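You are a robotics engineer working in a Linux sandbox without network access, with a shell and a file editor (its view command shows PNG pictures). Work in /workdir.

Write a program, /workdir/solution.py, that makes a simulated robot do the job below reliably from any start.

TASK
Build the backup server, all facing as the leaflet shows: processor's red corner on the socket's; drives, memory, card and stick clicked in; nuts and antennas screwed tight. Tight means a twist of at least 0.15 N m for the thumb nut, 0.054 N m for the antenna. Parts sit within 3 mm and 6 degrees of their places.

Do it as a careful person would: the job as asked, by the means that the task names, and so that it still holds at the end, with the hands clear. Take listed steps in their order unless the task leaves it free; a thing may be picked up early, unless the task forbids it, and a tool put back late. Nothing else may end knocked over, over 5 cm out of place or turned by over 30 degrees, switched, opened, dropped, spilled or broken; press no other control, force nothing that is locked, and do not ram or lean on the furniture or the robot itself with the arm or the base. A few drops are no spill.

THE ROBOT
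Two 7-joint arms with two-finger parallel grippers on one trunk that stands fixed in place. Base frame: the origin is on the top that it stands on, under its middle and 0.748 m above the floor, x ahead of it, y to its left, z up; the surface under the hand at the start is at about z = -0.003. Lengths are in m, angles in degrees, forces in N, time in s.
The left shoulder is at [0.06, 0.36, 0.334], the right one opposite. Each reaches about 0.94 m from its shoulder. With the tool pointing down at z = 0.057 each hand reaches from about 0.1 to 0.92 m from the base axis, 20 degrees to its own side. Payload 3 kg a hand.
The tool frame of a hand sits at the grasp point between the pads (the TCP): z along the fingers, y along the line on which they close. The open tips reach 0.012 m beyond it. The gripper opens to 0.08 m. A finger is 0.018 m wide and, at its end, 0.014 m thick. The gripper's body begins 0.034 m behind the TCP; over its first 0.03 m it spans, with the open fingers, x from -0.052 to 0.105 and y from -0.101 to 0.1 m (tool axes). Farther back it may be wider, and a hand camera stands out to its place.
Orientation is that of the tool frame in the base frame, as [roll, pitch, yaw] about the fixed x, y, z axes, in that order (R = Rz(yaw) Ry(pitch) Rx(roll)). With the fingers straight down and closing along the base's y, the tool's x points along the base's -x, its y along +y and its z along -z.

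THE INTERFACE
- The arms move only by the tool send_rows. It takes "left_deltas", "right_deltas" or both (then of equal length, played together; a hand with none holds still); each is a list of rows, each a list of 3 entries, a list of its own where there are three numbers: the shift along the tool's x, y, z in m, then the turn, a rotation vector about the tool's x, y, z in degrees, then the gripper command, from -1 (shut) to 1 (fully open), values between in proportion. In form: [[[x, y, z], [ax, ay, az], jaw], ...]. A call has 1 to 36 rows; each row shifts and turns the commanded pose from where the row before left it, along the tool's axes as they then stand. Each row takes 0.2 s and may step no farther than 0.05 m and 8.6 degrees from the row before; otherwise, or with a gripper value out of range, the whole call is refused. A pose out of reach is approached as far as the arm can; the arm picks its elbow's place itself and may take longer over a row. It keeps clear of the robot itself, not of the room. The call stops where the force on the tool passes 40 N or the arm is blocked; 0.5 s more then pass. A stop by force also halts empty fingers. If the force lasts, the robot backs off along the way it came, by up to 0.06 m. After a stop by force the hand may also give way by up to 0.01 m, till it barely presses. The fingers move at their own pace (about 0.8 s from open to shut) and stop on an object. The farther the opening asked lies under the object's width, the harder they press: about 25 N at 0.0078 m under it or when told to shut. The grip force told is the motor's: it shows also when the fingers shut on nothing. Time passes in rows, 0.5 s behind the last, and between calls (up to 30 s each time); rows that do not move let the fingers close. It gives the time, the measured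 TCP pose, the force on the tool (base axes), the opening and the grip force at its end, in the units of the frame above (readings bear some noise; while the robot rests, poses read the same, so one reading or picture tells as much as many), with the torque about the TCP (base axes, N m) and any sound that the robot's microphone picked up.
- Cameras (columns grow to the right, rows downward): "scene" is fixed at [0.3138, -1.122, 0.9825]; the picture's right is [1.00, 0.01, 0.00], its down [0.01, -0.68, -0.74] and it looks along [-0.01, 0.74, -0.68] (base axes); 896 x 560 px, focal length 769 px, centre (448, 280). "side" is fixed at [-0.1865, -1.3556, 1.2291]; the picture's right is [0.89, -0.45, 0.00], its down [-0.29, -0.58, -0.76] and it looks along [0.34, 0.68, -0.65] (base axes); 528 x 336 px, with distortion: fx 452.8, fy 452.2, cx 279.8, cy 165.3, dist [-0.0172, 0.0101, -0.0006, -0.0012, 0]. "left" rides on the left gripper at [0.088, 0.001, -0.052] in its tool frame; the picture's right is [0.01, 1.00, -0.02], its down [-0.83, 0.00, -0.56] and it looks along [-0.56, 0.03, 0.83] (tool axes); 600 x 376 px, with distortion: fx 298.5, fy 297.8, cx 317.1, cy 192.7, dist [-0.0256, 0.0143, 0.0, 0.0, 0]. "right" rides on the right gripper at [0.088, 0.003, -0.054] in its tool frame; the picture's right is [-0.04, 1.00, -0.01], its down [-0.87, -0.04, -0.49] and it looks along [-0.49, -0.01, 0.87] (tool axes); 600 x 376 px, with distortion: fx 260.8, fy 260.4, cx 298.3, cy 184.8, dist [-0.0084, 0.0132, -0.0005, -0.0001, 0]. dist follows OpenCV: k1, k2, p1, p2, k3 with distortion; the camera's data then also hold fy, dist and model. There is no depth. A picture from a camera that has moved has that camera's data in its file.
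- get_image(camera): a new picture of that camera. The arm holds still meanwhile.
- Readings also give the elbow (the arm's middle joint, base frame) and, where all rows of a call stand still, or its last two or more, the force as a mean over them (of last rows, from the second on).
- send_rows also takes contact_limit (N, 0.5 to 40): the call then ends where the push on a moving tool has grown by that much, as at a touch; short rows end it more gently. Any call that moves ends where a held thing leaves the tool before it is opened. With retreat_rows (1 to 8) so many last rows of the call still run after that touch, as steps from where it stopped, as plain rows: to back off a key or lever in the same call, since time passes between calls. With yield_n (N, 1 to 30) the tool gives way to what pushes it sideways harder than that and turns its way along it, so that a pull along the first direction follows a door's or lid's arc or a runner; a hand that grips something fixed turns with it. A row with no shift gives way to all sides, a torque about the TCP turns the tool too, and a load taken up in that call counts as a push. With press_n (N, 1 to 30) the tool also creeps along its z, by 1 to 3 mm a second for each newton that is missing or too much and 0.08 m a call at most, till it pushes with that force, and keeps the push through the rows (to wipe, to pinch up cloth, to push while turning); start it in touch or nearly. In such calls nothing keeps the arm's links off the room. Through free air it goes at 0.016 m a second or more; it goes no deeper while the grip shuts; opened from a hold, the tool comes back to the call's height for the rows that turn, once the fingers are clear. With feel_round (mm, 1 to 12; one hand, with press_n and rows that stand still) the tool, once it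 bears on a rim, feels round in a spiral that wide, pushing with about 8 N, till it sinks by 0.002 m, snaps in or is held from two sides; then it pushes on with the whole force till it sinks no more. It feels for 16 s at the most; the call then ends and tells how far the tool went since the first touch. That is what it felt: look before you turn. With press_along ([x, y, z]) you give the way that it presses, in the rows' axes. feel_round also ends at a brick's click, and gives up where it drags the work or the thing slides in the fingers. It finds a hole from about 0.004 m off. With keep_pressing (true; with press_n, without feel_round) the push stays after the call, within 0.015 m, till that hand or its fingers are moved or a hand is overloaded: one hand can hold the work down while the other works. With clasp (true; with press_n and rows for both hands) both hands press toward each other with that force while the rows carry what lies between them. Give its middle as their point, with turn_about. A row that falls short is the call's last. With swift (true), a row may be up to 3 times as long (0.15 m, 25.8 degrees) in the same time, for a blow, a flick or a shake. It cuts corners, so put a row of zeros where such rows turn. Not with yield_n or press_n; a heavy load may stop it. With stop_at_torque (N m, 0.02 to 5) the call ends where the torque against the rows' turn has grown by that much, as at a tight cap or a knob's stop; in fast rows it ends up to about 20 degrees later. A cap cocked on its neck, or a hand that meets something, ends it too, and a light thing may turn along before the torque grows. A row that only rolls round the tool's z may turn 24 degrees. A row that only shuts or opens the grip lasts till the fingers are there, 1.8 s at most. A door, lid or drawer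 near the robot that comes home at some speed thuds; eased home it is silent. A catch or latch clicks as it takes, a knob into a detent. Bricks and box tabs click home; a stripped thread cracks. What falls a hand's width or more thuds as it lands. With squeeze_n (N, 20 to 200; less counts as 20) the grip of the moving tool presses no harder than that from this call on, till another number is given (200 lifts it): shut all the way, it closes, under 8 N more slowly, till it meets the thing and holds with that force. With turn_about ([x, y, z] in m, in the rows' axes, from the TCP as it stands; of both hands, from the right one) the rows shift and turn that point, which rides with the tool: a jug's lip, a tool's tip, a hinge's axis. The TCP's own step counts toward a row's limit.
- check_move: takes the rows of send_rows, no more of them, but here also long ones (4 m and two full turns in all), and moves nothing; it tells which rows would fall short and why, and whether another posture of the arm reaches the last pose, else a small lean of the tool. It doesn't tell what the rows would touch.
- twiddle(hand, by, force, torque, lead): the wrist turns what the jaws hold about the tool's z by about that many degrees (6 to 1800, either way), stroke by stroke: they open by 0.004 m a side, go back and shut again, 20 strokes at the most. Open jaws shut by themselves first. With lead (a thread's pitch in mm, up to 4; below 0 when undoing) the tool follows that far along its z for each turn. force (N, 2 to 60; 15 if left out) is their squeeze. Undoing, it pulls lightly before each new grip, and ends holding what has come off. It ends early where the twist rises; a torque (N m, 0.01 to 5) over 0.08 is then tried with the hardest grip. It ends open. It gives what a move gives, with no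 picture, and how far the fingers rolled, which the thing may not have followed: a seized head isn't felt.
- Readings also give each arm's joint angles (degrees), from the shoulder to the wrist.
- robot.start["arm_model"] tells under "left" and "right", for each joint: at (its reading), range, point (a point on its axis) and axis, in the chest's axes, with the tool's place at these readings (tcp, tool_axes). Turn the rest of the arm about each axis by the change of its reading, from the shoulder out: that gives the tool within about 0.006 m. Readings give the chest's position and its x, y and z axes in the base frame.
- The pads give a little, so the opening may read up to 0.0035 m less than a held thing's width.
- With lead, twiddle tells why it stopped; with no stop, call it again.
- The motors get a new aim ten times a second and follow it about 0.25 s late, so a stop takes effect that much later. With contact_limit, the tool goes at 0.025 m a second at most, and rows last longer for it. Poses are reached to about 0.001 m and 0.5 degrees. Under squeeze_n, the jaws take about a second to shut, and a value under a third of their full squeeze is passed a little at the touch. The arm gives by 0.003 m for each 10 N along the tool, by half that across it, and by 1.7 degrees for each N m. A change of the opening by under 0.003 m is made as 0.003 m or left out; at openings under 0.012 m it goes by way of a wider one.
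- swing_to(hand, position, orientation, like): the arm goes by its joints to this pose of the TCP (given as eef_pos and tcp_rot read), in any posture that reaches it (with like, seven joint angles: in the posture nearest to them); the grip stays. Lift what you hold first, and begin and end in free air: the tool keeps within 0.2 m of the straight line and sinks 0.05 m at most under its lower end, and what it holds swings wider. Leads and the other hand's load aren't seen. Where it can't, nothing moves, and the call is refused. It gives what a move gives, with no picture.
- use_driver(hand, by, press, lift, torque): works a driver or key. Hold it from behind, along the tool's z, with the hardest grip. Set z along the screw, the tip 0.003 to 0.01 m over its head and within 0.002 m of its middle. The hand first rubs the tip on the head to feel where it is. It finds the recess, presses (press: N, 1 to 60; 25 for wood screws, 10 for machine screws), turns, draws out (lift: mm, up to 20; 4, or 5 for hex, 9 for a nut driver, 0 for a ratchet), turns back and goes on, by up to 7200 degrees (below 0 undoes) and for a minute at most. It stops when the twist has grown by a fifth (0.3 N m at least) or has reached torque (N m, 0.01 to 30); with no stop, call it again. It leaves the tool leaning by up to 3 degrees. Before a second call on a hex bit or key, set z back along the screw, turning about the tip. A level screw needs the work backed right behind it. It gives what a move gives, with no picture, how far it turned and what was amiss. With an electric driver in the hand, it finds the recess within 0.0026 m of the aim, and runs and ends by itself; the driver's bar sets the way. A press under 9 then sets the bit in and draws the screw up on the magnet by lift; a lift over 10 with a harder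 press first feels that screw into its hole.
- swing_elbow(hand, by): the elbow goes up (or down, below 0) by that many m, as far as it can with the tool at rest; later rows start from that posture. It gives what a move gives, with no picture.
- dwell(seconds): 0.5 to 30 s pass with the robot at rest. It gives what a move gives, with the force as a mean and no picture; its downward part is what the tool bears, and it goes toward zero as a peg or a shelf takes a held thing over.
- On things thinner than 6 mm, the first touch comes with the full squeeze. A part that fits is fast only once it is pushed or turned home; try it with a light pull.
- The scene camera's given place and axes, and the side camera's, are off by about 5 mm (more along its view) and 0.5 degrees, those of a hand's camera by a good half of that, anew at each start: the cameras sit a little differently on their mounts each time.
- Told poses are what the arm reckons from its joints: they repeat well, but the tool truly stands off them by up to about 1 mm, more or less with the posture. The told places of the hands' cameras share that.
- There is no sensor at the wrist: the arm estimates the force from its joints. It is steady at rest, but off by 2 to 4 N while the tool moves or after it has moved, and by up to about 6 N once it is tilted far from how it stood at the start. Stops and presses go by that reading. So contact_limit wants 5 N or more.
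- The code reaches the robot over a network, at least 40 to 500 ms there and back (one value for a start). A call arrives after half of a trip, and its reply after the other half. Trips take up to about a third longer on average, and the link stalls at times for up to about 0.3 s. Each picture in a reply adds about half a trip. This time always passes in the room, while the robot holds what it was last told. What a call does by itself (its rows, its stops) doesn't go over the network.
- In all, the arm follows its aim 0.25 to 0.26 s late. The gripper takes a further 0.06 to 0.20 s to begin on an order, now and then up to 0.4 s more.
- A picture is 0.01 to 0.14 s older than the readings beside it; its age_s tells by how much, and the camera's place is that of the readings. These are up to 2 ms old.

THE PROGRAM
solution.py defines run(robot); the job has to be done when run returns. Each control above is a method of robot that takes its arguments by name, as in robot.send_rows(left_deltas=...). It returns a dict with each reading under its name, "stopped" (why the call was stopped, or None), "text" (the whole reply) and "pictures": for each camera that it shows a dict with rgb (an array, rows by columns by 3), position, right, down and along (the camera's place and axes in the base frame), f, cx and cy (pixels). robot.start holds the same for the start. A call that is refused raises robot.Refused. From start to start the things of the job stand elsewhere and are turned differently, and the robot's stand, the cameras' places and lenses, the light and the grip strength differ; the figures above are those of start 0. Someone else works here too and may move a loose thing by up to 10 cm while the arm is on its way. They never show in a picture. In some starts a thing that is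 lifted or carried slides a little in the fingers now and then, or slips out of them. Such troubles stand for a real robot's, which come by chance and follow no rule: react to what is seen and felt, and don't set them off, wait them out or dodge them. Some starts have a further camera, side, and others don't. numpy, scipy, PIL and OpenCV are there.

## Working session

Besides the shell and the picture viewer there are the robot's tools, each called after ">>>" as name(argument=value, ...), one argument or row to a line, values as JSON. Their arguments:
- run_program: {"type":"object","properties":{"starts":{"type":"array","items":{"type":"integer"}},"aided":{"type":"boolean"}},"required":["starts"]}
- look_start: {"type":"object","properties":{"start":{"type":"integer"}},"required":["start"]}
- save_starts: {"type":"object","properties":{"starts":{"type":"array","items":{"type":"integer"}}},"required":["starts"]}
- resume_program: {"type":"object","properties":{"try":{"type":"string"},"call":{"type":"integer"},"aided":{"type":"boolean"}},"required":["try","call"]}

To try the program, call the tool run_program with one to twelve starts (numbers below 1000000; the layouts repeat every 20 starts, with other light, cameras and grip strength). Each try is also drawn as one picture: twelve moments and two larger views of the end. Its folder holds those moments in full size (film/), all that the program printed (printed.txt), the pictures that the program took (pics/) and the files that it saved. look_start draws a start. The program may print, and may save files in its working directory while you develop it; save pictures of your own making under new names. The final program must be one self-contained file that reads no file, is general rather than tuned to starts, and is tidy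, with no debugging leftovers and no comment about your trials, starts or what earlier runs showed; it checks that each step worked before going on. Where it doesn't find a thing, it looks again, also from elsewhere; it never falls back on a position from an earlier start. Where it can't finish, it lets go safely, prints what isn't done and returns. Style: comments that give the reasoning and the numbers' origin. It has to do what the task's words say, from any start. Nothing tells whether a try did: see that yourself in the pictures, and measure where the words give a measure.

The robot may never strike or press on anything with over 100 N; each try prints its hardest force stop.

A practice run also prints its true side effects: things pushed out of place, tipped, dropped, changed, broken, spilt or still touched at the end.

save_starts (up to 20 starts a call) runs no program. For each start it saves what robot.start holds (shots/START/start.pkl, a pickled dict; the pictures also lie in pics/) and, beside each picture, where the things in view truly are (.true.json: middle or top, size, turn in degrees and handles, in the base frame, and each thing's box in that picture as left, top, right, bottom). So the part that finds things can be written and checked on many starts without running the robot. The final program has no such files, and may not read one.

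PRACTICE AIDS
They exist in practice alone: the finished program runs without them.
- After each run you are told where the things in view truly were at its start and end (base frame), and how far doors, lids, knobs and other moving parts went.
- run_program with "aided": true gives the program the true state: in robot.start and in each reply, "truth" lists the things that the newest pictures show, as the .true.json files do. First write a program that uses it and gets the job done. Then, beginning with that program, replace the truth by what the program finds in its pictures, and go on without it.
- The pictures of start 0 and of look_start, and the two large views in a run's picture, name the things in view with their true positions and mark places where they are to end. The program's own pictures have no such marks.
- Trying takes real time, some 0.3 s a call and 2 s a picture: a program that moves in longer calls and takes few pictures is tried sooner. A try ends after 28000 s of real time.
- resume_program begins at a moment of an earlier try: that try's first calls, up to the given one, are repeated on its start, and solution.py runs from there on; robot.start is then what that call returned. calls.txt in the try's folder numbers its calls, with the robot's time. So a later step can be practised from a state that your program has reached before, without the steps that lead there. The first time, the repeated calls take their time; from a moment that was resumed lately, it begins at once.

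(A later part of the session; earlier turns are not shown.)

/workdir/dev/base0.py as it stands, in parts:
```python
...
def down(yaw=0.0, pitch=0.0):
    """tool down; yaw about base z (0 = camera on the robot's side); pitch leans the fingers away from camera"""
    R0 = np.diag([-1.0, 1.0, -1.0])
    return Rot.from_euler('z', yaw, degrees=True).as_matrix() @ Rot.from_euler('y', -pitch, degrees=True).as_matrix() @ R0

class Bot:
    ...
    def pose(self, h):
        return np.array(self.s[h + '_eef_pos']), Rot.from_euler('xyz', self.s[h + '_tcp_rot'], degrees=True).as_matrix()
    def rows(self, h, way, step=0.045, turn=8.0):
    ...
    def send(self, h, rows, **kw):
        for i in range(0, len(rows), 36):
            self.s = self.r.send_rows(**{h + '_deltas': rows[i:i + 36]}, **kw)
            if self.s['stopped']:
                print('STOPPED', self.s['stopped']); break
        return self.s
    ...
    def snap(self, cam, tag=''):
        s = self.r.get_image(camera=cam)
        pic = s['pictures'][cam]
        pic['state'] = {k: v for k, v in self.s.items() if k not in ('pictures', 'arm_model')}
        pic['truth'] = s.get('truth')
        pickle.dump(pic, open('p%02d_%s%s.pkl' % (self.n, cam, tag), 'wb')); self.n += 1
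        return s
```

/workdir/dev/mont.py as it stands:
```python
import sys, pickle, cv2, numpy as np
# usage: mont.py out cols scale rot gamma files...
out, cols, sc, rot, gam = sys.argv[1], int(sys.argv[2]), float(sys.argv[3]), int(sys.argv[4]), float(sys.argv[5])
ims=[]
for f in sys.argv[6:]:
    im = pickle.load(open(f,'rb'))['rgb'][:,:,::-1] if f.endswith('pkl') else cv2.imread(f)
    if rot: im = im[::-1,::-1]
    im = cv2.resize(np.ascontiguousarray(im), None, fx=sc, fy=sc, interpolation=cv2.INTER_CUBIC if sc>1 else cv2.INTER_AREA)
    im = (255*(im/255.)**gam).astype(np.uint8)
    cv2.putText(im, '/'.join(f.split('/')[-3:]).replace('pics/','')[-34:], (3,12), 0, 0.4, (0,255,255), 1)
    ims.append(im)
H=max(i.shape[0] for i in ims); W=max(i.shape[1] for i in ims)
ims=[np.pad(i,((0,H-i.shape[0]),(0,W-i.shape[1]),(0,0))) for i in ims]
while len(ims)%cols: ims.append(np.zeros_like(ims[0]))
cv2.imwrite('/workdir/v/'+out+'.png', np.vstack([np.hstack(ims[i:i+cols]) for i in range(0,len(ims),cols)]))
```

View /workdir/v/a.png

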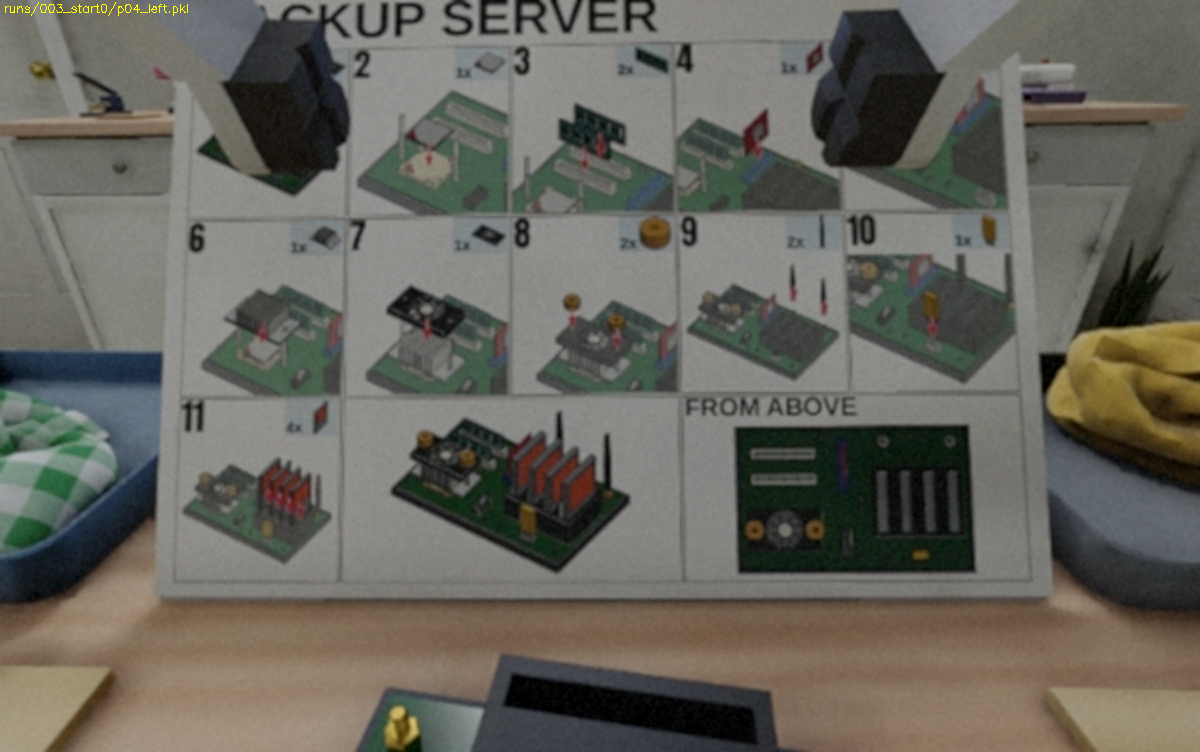

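View /workdir/v/b.png

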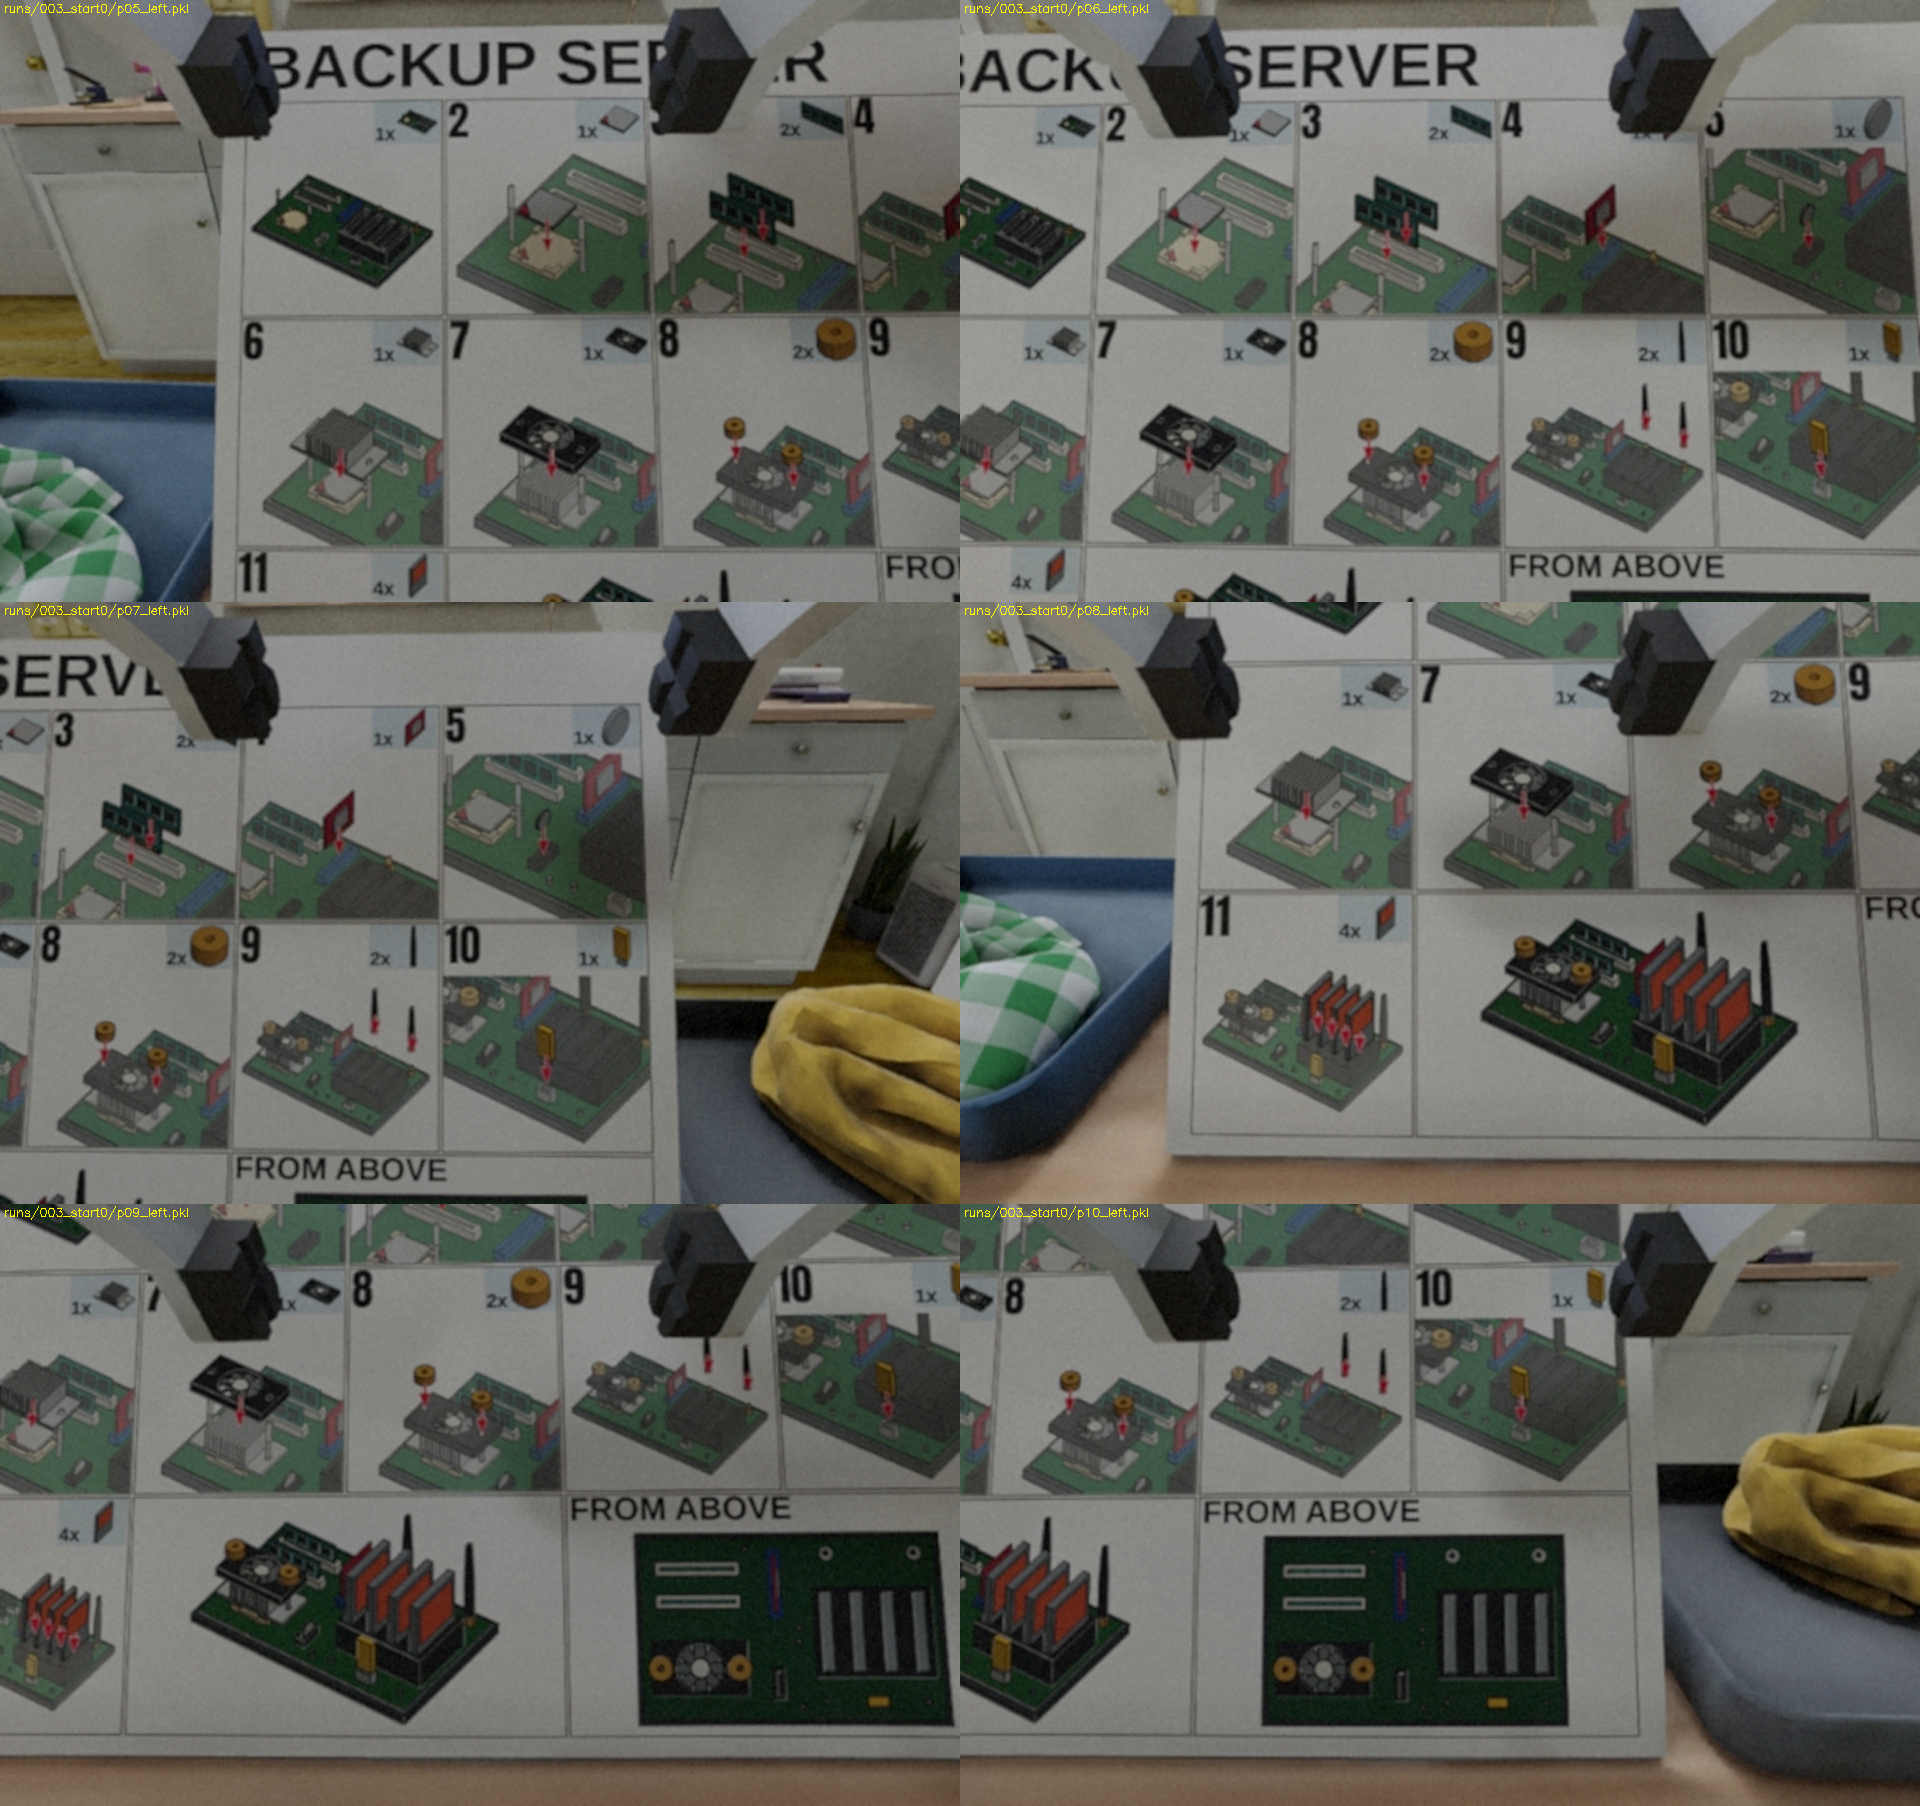

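View /workdir/v/c.png

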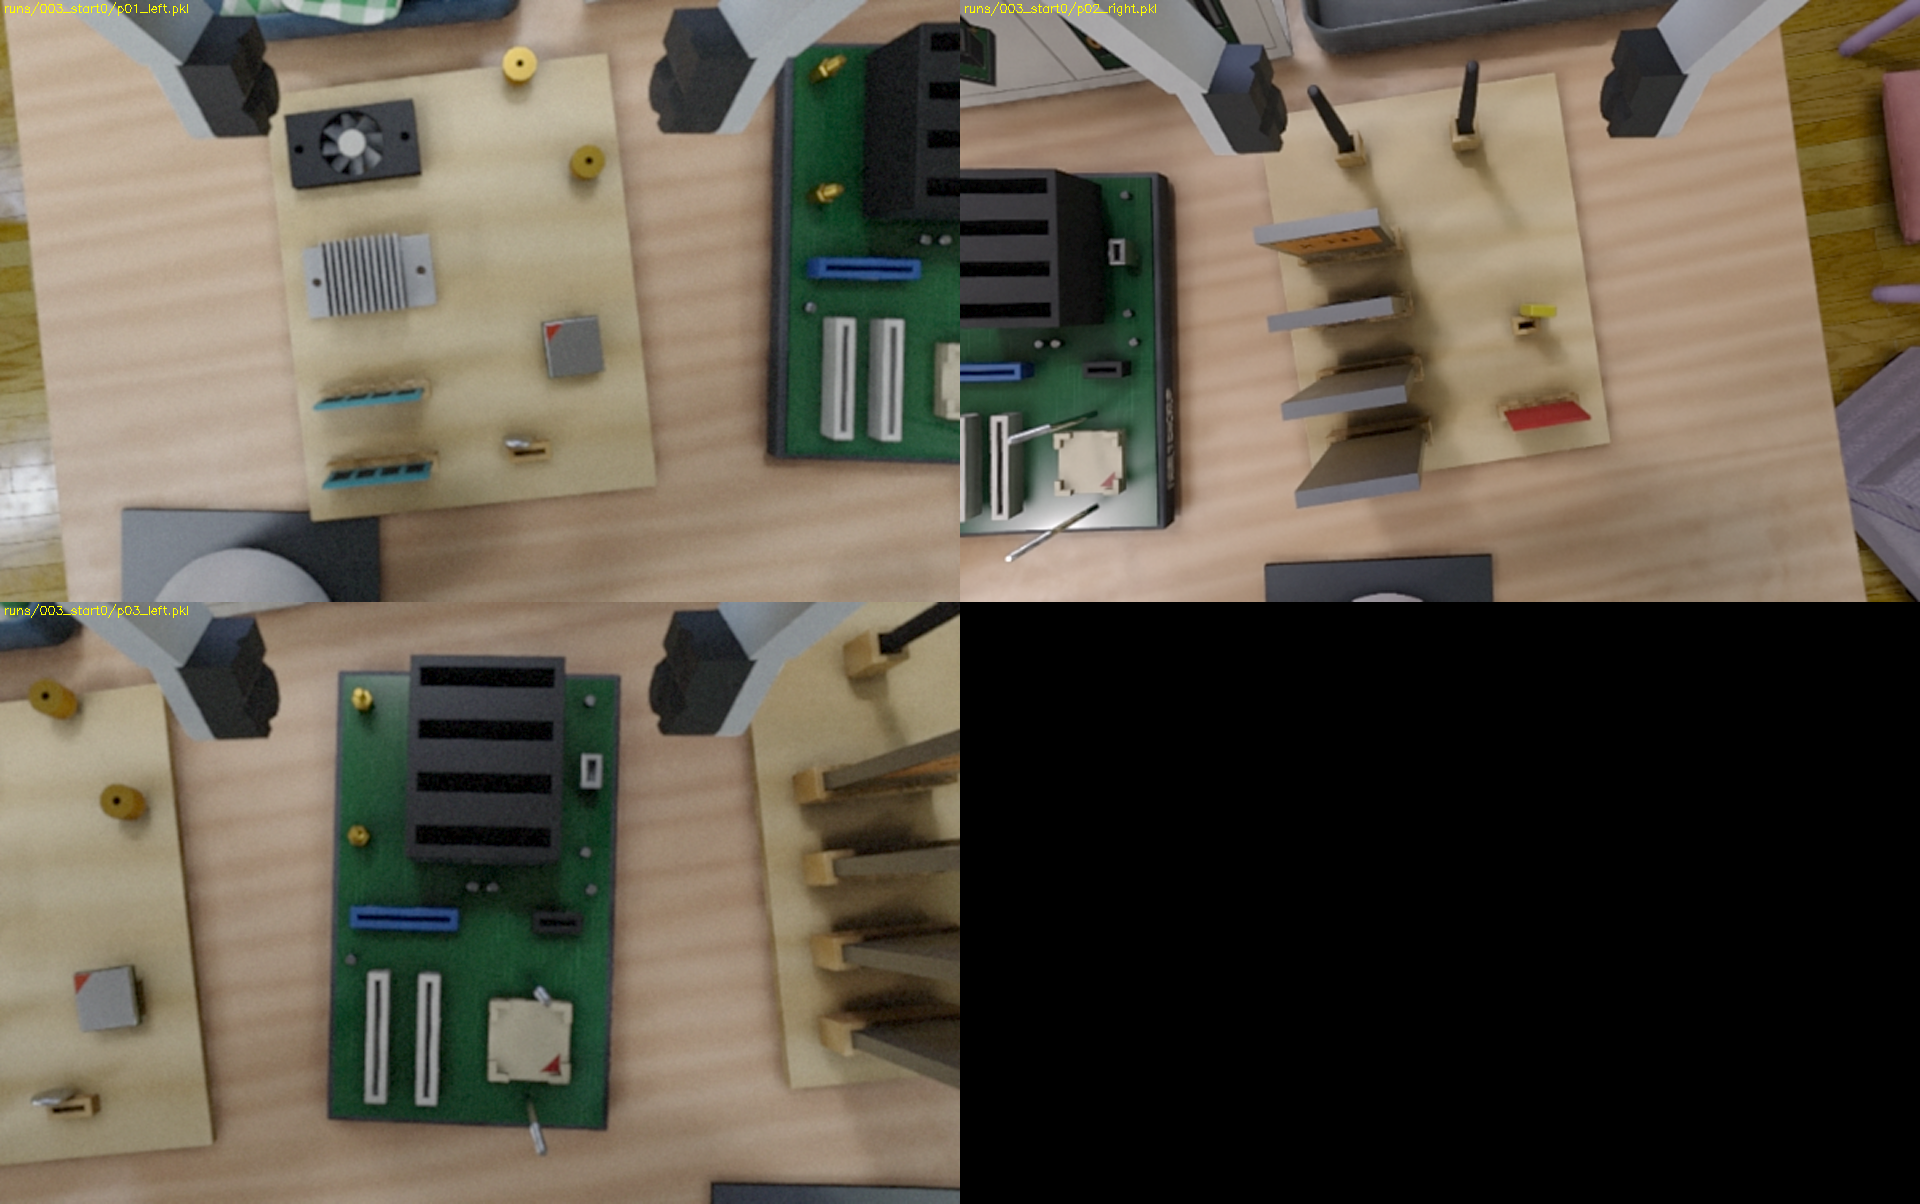

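```bash
cd /workdir && python3 -c "
import pickle, numpy as np, cv2
from scipy.spatial.transform import Rotation as Rot
np.set_printoptions(precision=4, suppress=True, linewidth=200)
for h in ['left','right']:
  for s in range(20):
    d=pickle.load(open(f'shots/{s}/start.pkl','rb'))
    p=d['pictures'][h]; R=Rot.from_euler('xyz',d[h+'_tcp_rot'],degrees=True).as_matrix(); t=np.array(d[h+'_eef_pos'])
    g=cv2.cvtColor(p['rgb'],cv2.COLOR_RGB2GRAY).astype(np.float32)
    noise=np.median(np.abs(g-cv2.GaussianBlur(g,(0,0),1.5)))*1.48
    g1=cv2.GaussianBlur(g,(0,0),0.6); g2=cv2.GaussianBlur(g,(0,0),2)
    m=lambda g:np.hypot(cv2.Sobel(g,-1,1,0),cv2.Sobel(g,-1,0,1))
    print(h,s,R.T@(p['position']-t),R.T@p['along'],(R.T@p['right'])[0].round(3),p['f'],p['cx'],p['cy'],p['rgb'].shape,p.get('dist'),'noise %.1f mean %.0f sharp %.2f'%(noise,g.mean(),np.percentile(m(g1),99.7)/np.percentile(m(g2),99.7)))
"; cd dev; python3 mont.py a 4 0.8 1 0.8 ../shots/{1,2,3,4,5,6,7,8}/pics/000_left.png ../shots/{1,2,3,4,5,6,7,8}/pics/000_right.png
```

```text
left 0 [ 0.0879  0.0007 -0.0516] [-0.5594  0.0294  0.8284] 0.015 298.5 317.1 192.7 (376, 600, 3) [-0.0256  0.0143  0.      0.      0.    ] noise 2.5 mean 83 sharp 1.86
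left 1 [ 0.0937 -0.0018 -0.0536] [-0.4988  0.0325  0.8661] -0.004 267.1 301.3 191.2 (376, 600, 3) [-0.0096 -0.0022  0.0001  0.0001  0.    ] noise 3.4 mean 95 sharp 2.03
left 2 [ 0.0911  0.0016 -0.0506] [-0.6199  0.0215  0.7845] 0.058 260.1 313.0 186.6 (376, 600, 3) [0.024  0.0113 0.001  0.001  0.    ] noise 3.0 mean 89 sharp 1.81
left 3 [ 0.0878  0.0041 -0.0531] [-0.6175  0.0187  0.7863] 0.071 237.7 285.4 185.5 (376, 600, 3) [ 0.0257  0.0043  0.0016 -0.0002  0.    ] noise 2.2 mean 98 sharp 2.27
left 4 [ 0.0921 -0.002  -0.0522] [-0.4894  0.0038  0.872 ] -0.043 307.3 300.8 199.3 (376, 600, 3) [ 0.0015  0.0005 -0.0025 -0.0006  0.    ] noise 1.8 mean 86 sharp 2.21
left 5 [ 0.0892  0.0045 -0.0497] [-0.6171 -0.0452  0.7856] 0.007 307.0 309.4 185.6 (376, 600, 3) [ 0.0077 -0.0159  0.0008  0.0011  0.    ] noise 1.7 mean 76 sharp 2.20
left 6 [ 0.0845 -0.0033 -0.0489] [-0.6179 -0.0472  0.7848] -0.018 288.3 307.5 190.0 (376, 600, 3) [-0.0409  0.0109 -0.0004 -0.0003  0.    ] noise 1.9 mean 84 sharp 1.97
left 7 [ 0.09   -0.0027 -0.0476] [-0.508   0.0611  0.8591] -0.025 321.3 287.5 199.3 (376, 600, 3) [ 0.0072 -0.0216 -0.0011  0.0015  0.    ] noise 2.7 mean 88 sharp 2.21
left 8 [ 0.0851  0.0016 -0.049 ] [-0.5961  0.032   0.8023] 0.088 279.3 294.8 183.9 (376, 600, 3) [-0.0063 -0.0032 -0.0005  0.0016  0.    ] noise 3.0 mean 79 sharp 1.85
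left 9 [ 0.0898  0.0036 -0.0487] [-0.6031 -0.0364  0.7968] 0.06 276.8 302.3 188.7 (376, 600, 3) [ 0.0213 -0.019   0.0009  0.      0.    ] noise 1.9 mean 76 sharp 1.80
left 10 [ 0.089  -0.0035 -0.0514] [-0.5481 -0.0009  0.8363] 0.075 300.3 293.2 183.4 (376, 600, 3) [-0.0016  0.      0.0014  0.0002  0.    ] noise 3.2 mean 80 sharp 2.04
left 11 [ 0.0859  0.0016 -0.0519] [-0.4882  0.0108  0.8726] -0.079 263.5 318.0 189.1 (376, 600, 3) [ 0.0312 -0.0039 -0.      0.0012  0.    ] noise 2.5 mean 83 sharp 2.05
left 12 [ 0.0836  0.0056 -0.0505] [-0.5264  0.0356  0.8495] 0.002 283.9 302.6 186.0 (376, 600, 3) [ 0.0338 -0.0096  0.0014  0.001   0.    ] noise 2.1 mean 91 sharp 1.82
left 13 [ 0.0854 -0.001  -0.0511] [-0.5616  0.0229  0.8271] 0.037 323.9 312.4 195.9 (376, 600, 3) [-0.0341  0.0012  0.0017 -0.0008  0.    ] noise 2.7 mean 97 sharp 2.01
left 14 [ 0.0849 -0.0003 -0.0499] [-0.626   0.0343  0.7791] 0.027 293.9 309.5 195.5 (376, 600, 3) [-0.0291 -0.     -0.0001 -0.0009  0.    ] noise 2.2 mean 90 sharp 1.89
left 15 [ 0.0918 -0.0001 -0.0487] [-0.6057 -0.0675  0.7929] -0.06 297.4 283.7 186.9 (376, 600, 3) [0.0243 0.0028 0.0007 0.0005 0.    ] noise 3.6 mean 103 sharp 2.31
left 16 [ 0.0925  0.0007 -0.0503] [-0.6039  0.0683  0.7941] 0.099 240.5 301.2 188.3 (376, 600, 3) [-0.0166  0.0179 -0.0002 -0.0005  0.    ] noise 2.6 mean 109 sharp 2.10
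left 17 [ 0.0897 -0.0024 -0.0491] [-0.6227  0.0291  0.782 ] -0.049 283.9 291.4 187.1 (376, 600, 3) [ 0.007  -0.0108 -0.0005 -0.0012  0.    ] noise 2.3 mean 87 sharp 2.28
left 18 [ 0.0874 -0.0028 -0.05  ] [-0.5196 -0.0139  0.8543] 0.013 298.0 292.6 181.4 (376, 600, 3) [-0.0241  0.005   0.      0.0001  0.    ] noise 3.5 mean 94 sharp 2.08
left 19 [ 0.0915  0.0053 -0.0482] [-0.6086  0.0298  0.7929] -0.029 295.3 309.8 182.6 (376, 600, 3) [-0.0215  0.0074  0.0016  0.0003  0.    ] noise 1.8 mean 73 sharp 2.48
right 0 [ 0.0884  0.0027 -0.0529] [-0.4935 -0.0062  0.8697] -0.038 260.8 298.3 184.8 (376, 600, 3) [-0.0084  0.0132 -0.0005 -0.0001  0.    ] noise 1.6 mean 83 sharp 2.07
right 1 [ 0.0879  0.005  -0.0514] [-0.5814  0.0114  0.8134] -0.041 273.3 299.8 183.9 (376, 600, 3) [-0.013  -0.014   0.0008  0.0006  0.    ] noise 2.0 mean 76 sharp 2.09
right 2 [ 0.0931  0.0016 -0.0499] [-0.5655 -0.004   0.8248] -0.002 247.7 295.4 180.0 (376, 600, 3) [ 0.0339 -0.01    0.0027 -0.0007  0.    ] noise 1.6 mean 73 sharp 2.05
right 3 [ 0.0876  0.0009 -0.0505] [-0.6063 -0.0641  0.7927] 0.044 247.5 299.5 188.6 (376, 600, 3) [-0.039   0.0107 -0.0016  0.0013  0.    ] noise 2.9 mean 89 sharp 2.06
right 4 [ 0.0881  0.0023 -0.048 ] [-0.6151 -0.0129  0.7884] -0.012 266.2 302.1 193.9 (376, 600, 3) [ 0.0144 -0.0017 -0.0004 -0.0011  0.    ] noise 1.9 mean 90 sharp 2.00
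right 5 [ 0.0882 -0.0061 -0.0535] [-0.4998 -0.0127  0.866 ] 0.084 311.9 283.6 179.6 (376, 600, 3) [-0.0221 -0.0058 -0.0008 -0.0021  0.    ] noise 2.8 mean 77 sharp 2.19
right 6 [ 0.0904  0.0017 -0.0478] [-0.4972 -0.0525  0.8661] 0.031 294.3 303.6 187.3 (376, 600, 3) [-0.0139 -0.0119  0.0001  0.001   0.    ] noise 3.7 mean 76 sharp 2.43
right 7 [ 0.0897  0.0014 -0.0528] [-0.5571 -0.0399  0.8294] -0.061 286.0 311.6 189.9 (376, 600, 3) [-0.0245  0.0277 -0.0003  0.0002  0.    ] noise 2.1 mean 71 sharp 2.14
right 8 [ 0.0893 -0.0019 -0.0485] [-0.5921 -0.0528  0.8042] -0.098 309.1 308.5 198.2 (376, 600, 3) [ 0.0216 -0.0199 -0.0019  0.0005  0.    ] noise 2.0 mean 69 sharp 2.03
right 9 [ 0.095  -0.0051 -0.0514] [-0.5115  0.046   0.858 ] 0.066 288.3 296.1 184.0 (376, 600, 3) [ 0.0274 -0.0152  0.0004  0.001   0.    ] noise 1.5 mean 67 sharp 1.70
right 10 [ 0.0932 -0.001  -0.0528] [-0.5413  0.0238  0.8405] -0.06 262.5 295.6 181.3 (376, 600, 3) [-0.0003 -0.0053 -0.0002 -0.0007  0.    ] noise 2.3 mean 61 sharp 1.86
right 11 [ 0.0865 -0.0049 -0.0525] [-0.5424 -0.0615  0.8379] -0.089 282.3 282.0 192.0 (376, 600, 3) [-0.0381  0.     -0.0004 -0.0005  0.    ] noise 2.6 mean 75 sharp 1.73
right 12 [ 0.0871 -0.0035 -0.0499] [-0.5844  0.0366  0.8106] 0.023 250.9 291.2 185.1 (376, 600, 3) [ 0.0253 -0.0076  0.0018 -0.0004  0.    ] noise 2.9 mean 74 sharp 1.92
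right 13 [ 0.0899 -0.0043 -0.0494] [-0.5934  0.0132  0.8048] -0.071 285.0 301.3 191.2 (376, 600, 3) [ 0.0172 -0.0021 -0.0012  0.001   0.    ] noise 2.3 mean 102 sharp 2.25
right 14 [ 0.0915 -0.0018 -0.0524] [-0.5532 -0.0114  0.8329] -0.059 285.2 299.9 190.6 (376, 600, 3) [ 0.0358 -0.0104  0.0001  0.0007  0.    ] noise 1.5 mean 95 sharp 2.26
right 15 [ 0.0914 -0.0028 -0.0522] [-0.5244  0.009   0.8514] 0.03 321.2 287.5 182.2 (376, 600, 3) [-0.0402  0.0111  0.0022  0.0015  0.    ] noise 2.3 mean 93 sharp 1.75
right 16 [ 0.0887 -0.0018 -0.0498] [-0.5581 -0.0585  0.8277] -0.028 257.4 313.9 177.5 (376, 600, 3) [ 0.0265 -0.0088  0.0017 -0.0007  0.    ] noise 2.0 mean 69 sharp 2.24
right 17 [ 0.0909 -0.0001 -0.0504] [-0.5827  0.0504  0.8112] 0.096 262.9 298.8 194.7 (376, 600, 3) [-0.0098  0.0325  0.001  -0.0004  0.    ] noise 2.5 mean 67 sharp 1.72
right 18 [ 0.0916 -0.0013 -0.0506] [-0.5027  0.0465  0.8632] 0.036 306.5 311.2 188.7 (376, 600, 3) [-0.0103 -0.0008  0.0002  0.0014  0.    ] noise 3.3 mean 66 sharp 2.22
right 19 [ 0.0873 -0.0031 -0.0501] [-0.585  -0.0082  0.8111] -0.021 289.7 296.8 180.0 (376, 600, 3) [-0.0117 -0.002   0.0001 -0.0001  0.    ] noise 2.1 mean 74 sharp 2.02
```

View /workdir/v/a.png

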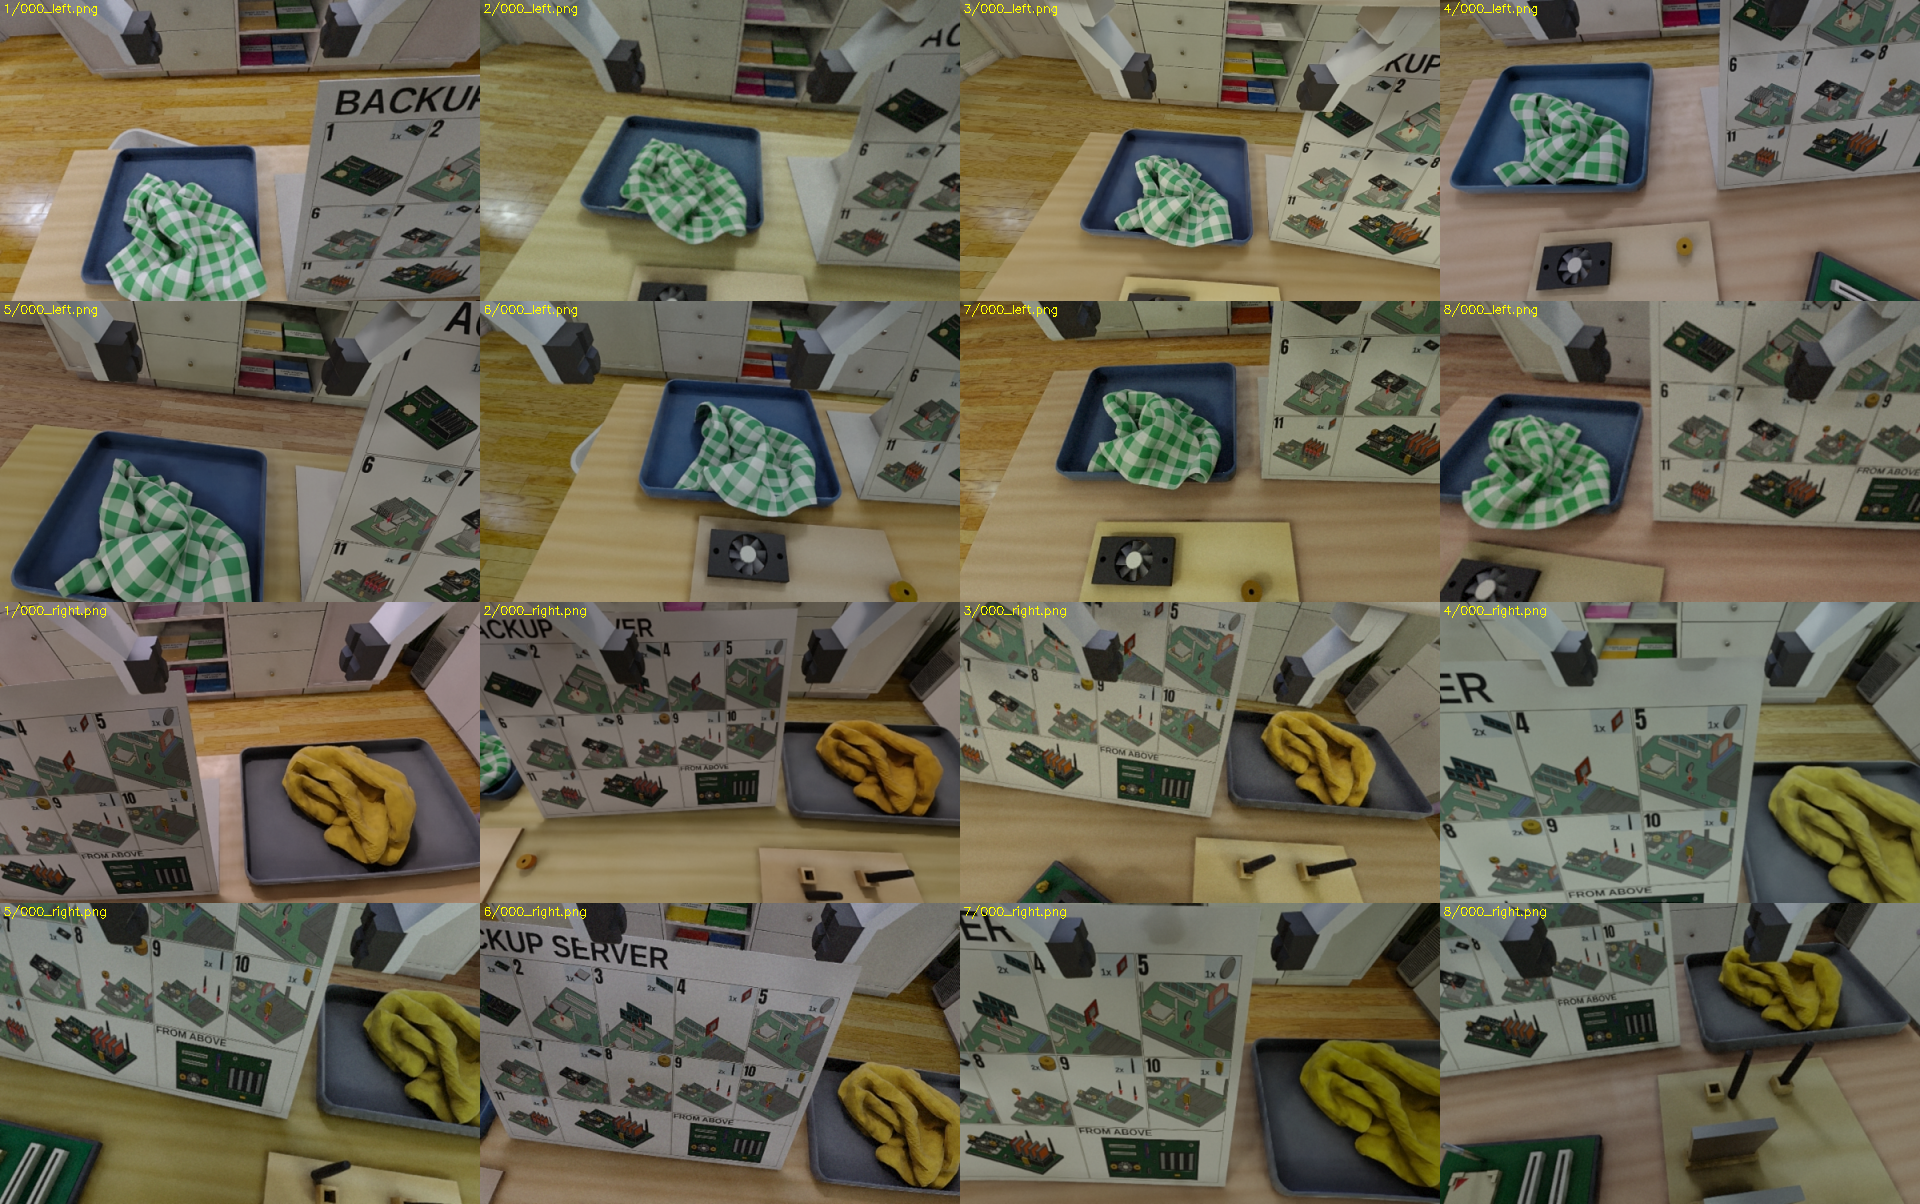

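```bash
cd /workdir/dev && cat >> base0.py <<'EOF'
    def cam(self, h):
        s = self.r.start; pic = s['pictures'][h]
        R = Rot.from_euler('xyz', s[h + '_tcp_rot'], degrees=True).as_matrix(); t = np.array(s[h + '_eef_pos'])
        return R.T @ (pic['position'] - t), R.T @ pic['along']
    def goy(self, h, p, yaw, pitch):
        if not hasattr(self, 'yp'): self.yp = {'left': (0, 0), 'right': (0, 0)}
        y0, p0 = self.yp[h]; q = self.pose(h)[0]; p = np.array(p, float)
        n = int(max(abs(yaw - y0), abs(pitch - p0)) // 30) + 1
        way = [(q + (p - q) * k / n, down(y0 + (yaw - y0) * k / n, p0 + (pitch - p0) * k / n)) for k in range(1, n + 1)]
        self.send(h, self.rows(h, way)); self.yp[h] = (yaw, pitch)
        q, S = self.pose(h)
        print(h, 'go', np.round(p, 3), yaw, pitch, 'err', np.round((q - p) * 1000, 1), np.round(Rot.from_matrix(way[-1][1].T @ S).as_rotvec(degrees=True), 1), 't', self.s['time'], 'q', self.s[h + '_joint angles'])
    def view(self, h, target, tipz, yaw, pitch, tag=''):
        c, a = self.cam(h); R = down(yaw, pitch); target = np.array(target, float)
        z = tipz + 0.014
        camz = z + (R @ c)[2]; d = R @ a
        cp = target - d * (target[2] - camz) / d[2]
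        self.goy(h, cp - R @ c, yaw, pitch)
        return self.snap(h, tag)
EOF
cat > e2.py <<'EOF'
def run(robot):
    b = Bot(robot)
    T = {}
    for t in robot.start['truth']: T.setdefault(t['name'], []).append(t)
    srv = T['backup server'][0]; c = np.array(srv['centre']); z0 = srv['foot_top_z'][0]; c[2] = z0 + 0.02
    a = np.radians(srv['yaw']); ex = np.array([np.cos(a), np.sin(a), 0])
    b.goy('left', [0.42, 0.36, 0.35], 0, 0); b.goy('right', [0.42, -0.45, 0.35], 0, 0)
    for h, sg in (('left', -1), ('right', 1)):
        b.view(h, c, z0 + 0.17, 0, -25, '_b')
        for yaw in (-40, 30, 100, 170, 230):
            for k in (-0.07, 0.07):
                b.view(h, c + ex * k, z0 + 0.125, sg * yaw, -8, '_b')
        b.goy(h, [0.38, -sg * 0.3, 0.25], 0, 0)
        if h == 'left':
            tg = [T['processor'][0]['centre'], T['heat sink'][0]['centre'], T['memory module'][0]['centre']]; tz = 0.06
        else:
            tg = [T['hard drive'][2]['centre'], T['boot stick'][0]['centre']]; tz = 0.125
        for yaw in (-80, 0, 90, 180):
            for t in tg:
                b.view(h, t, z0 + tz, sg * yaw, 0, '_m')
        b.goy(h, [0.38, -sg * 0.45, 0.3], 0, 0)
EOF
cat base0.py e2.py > ../solution.py
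```

```text
(no output)
```

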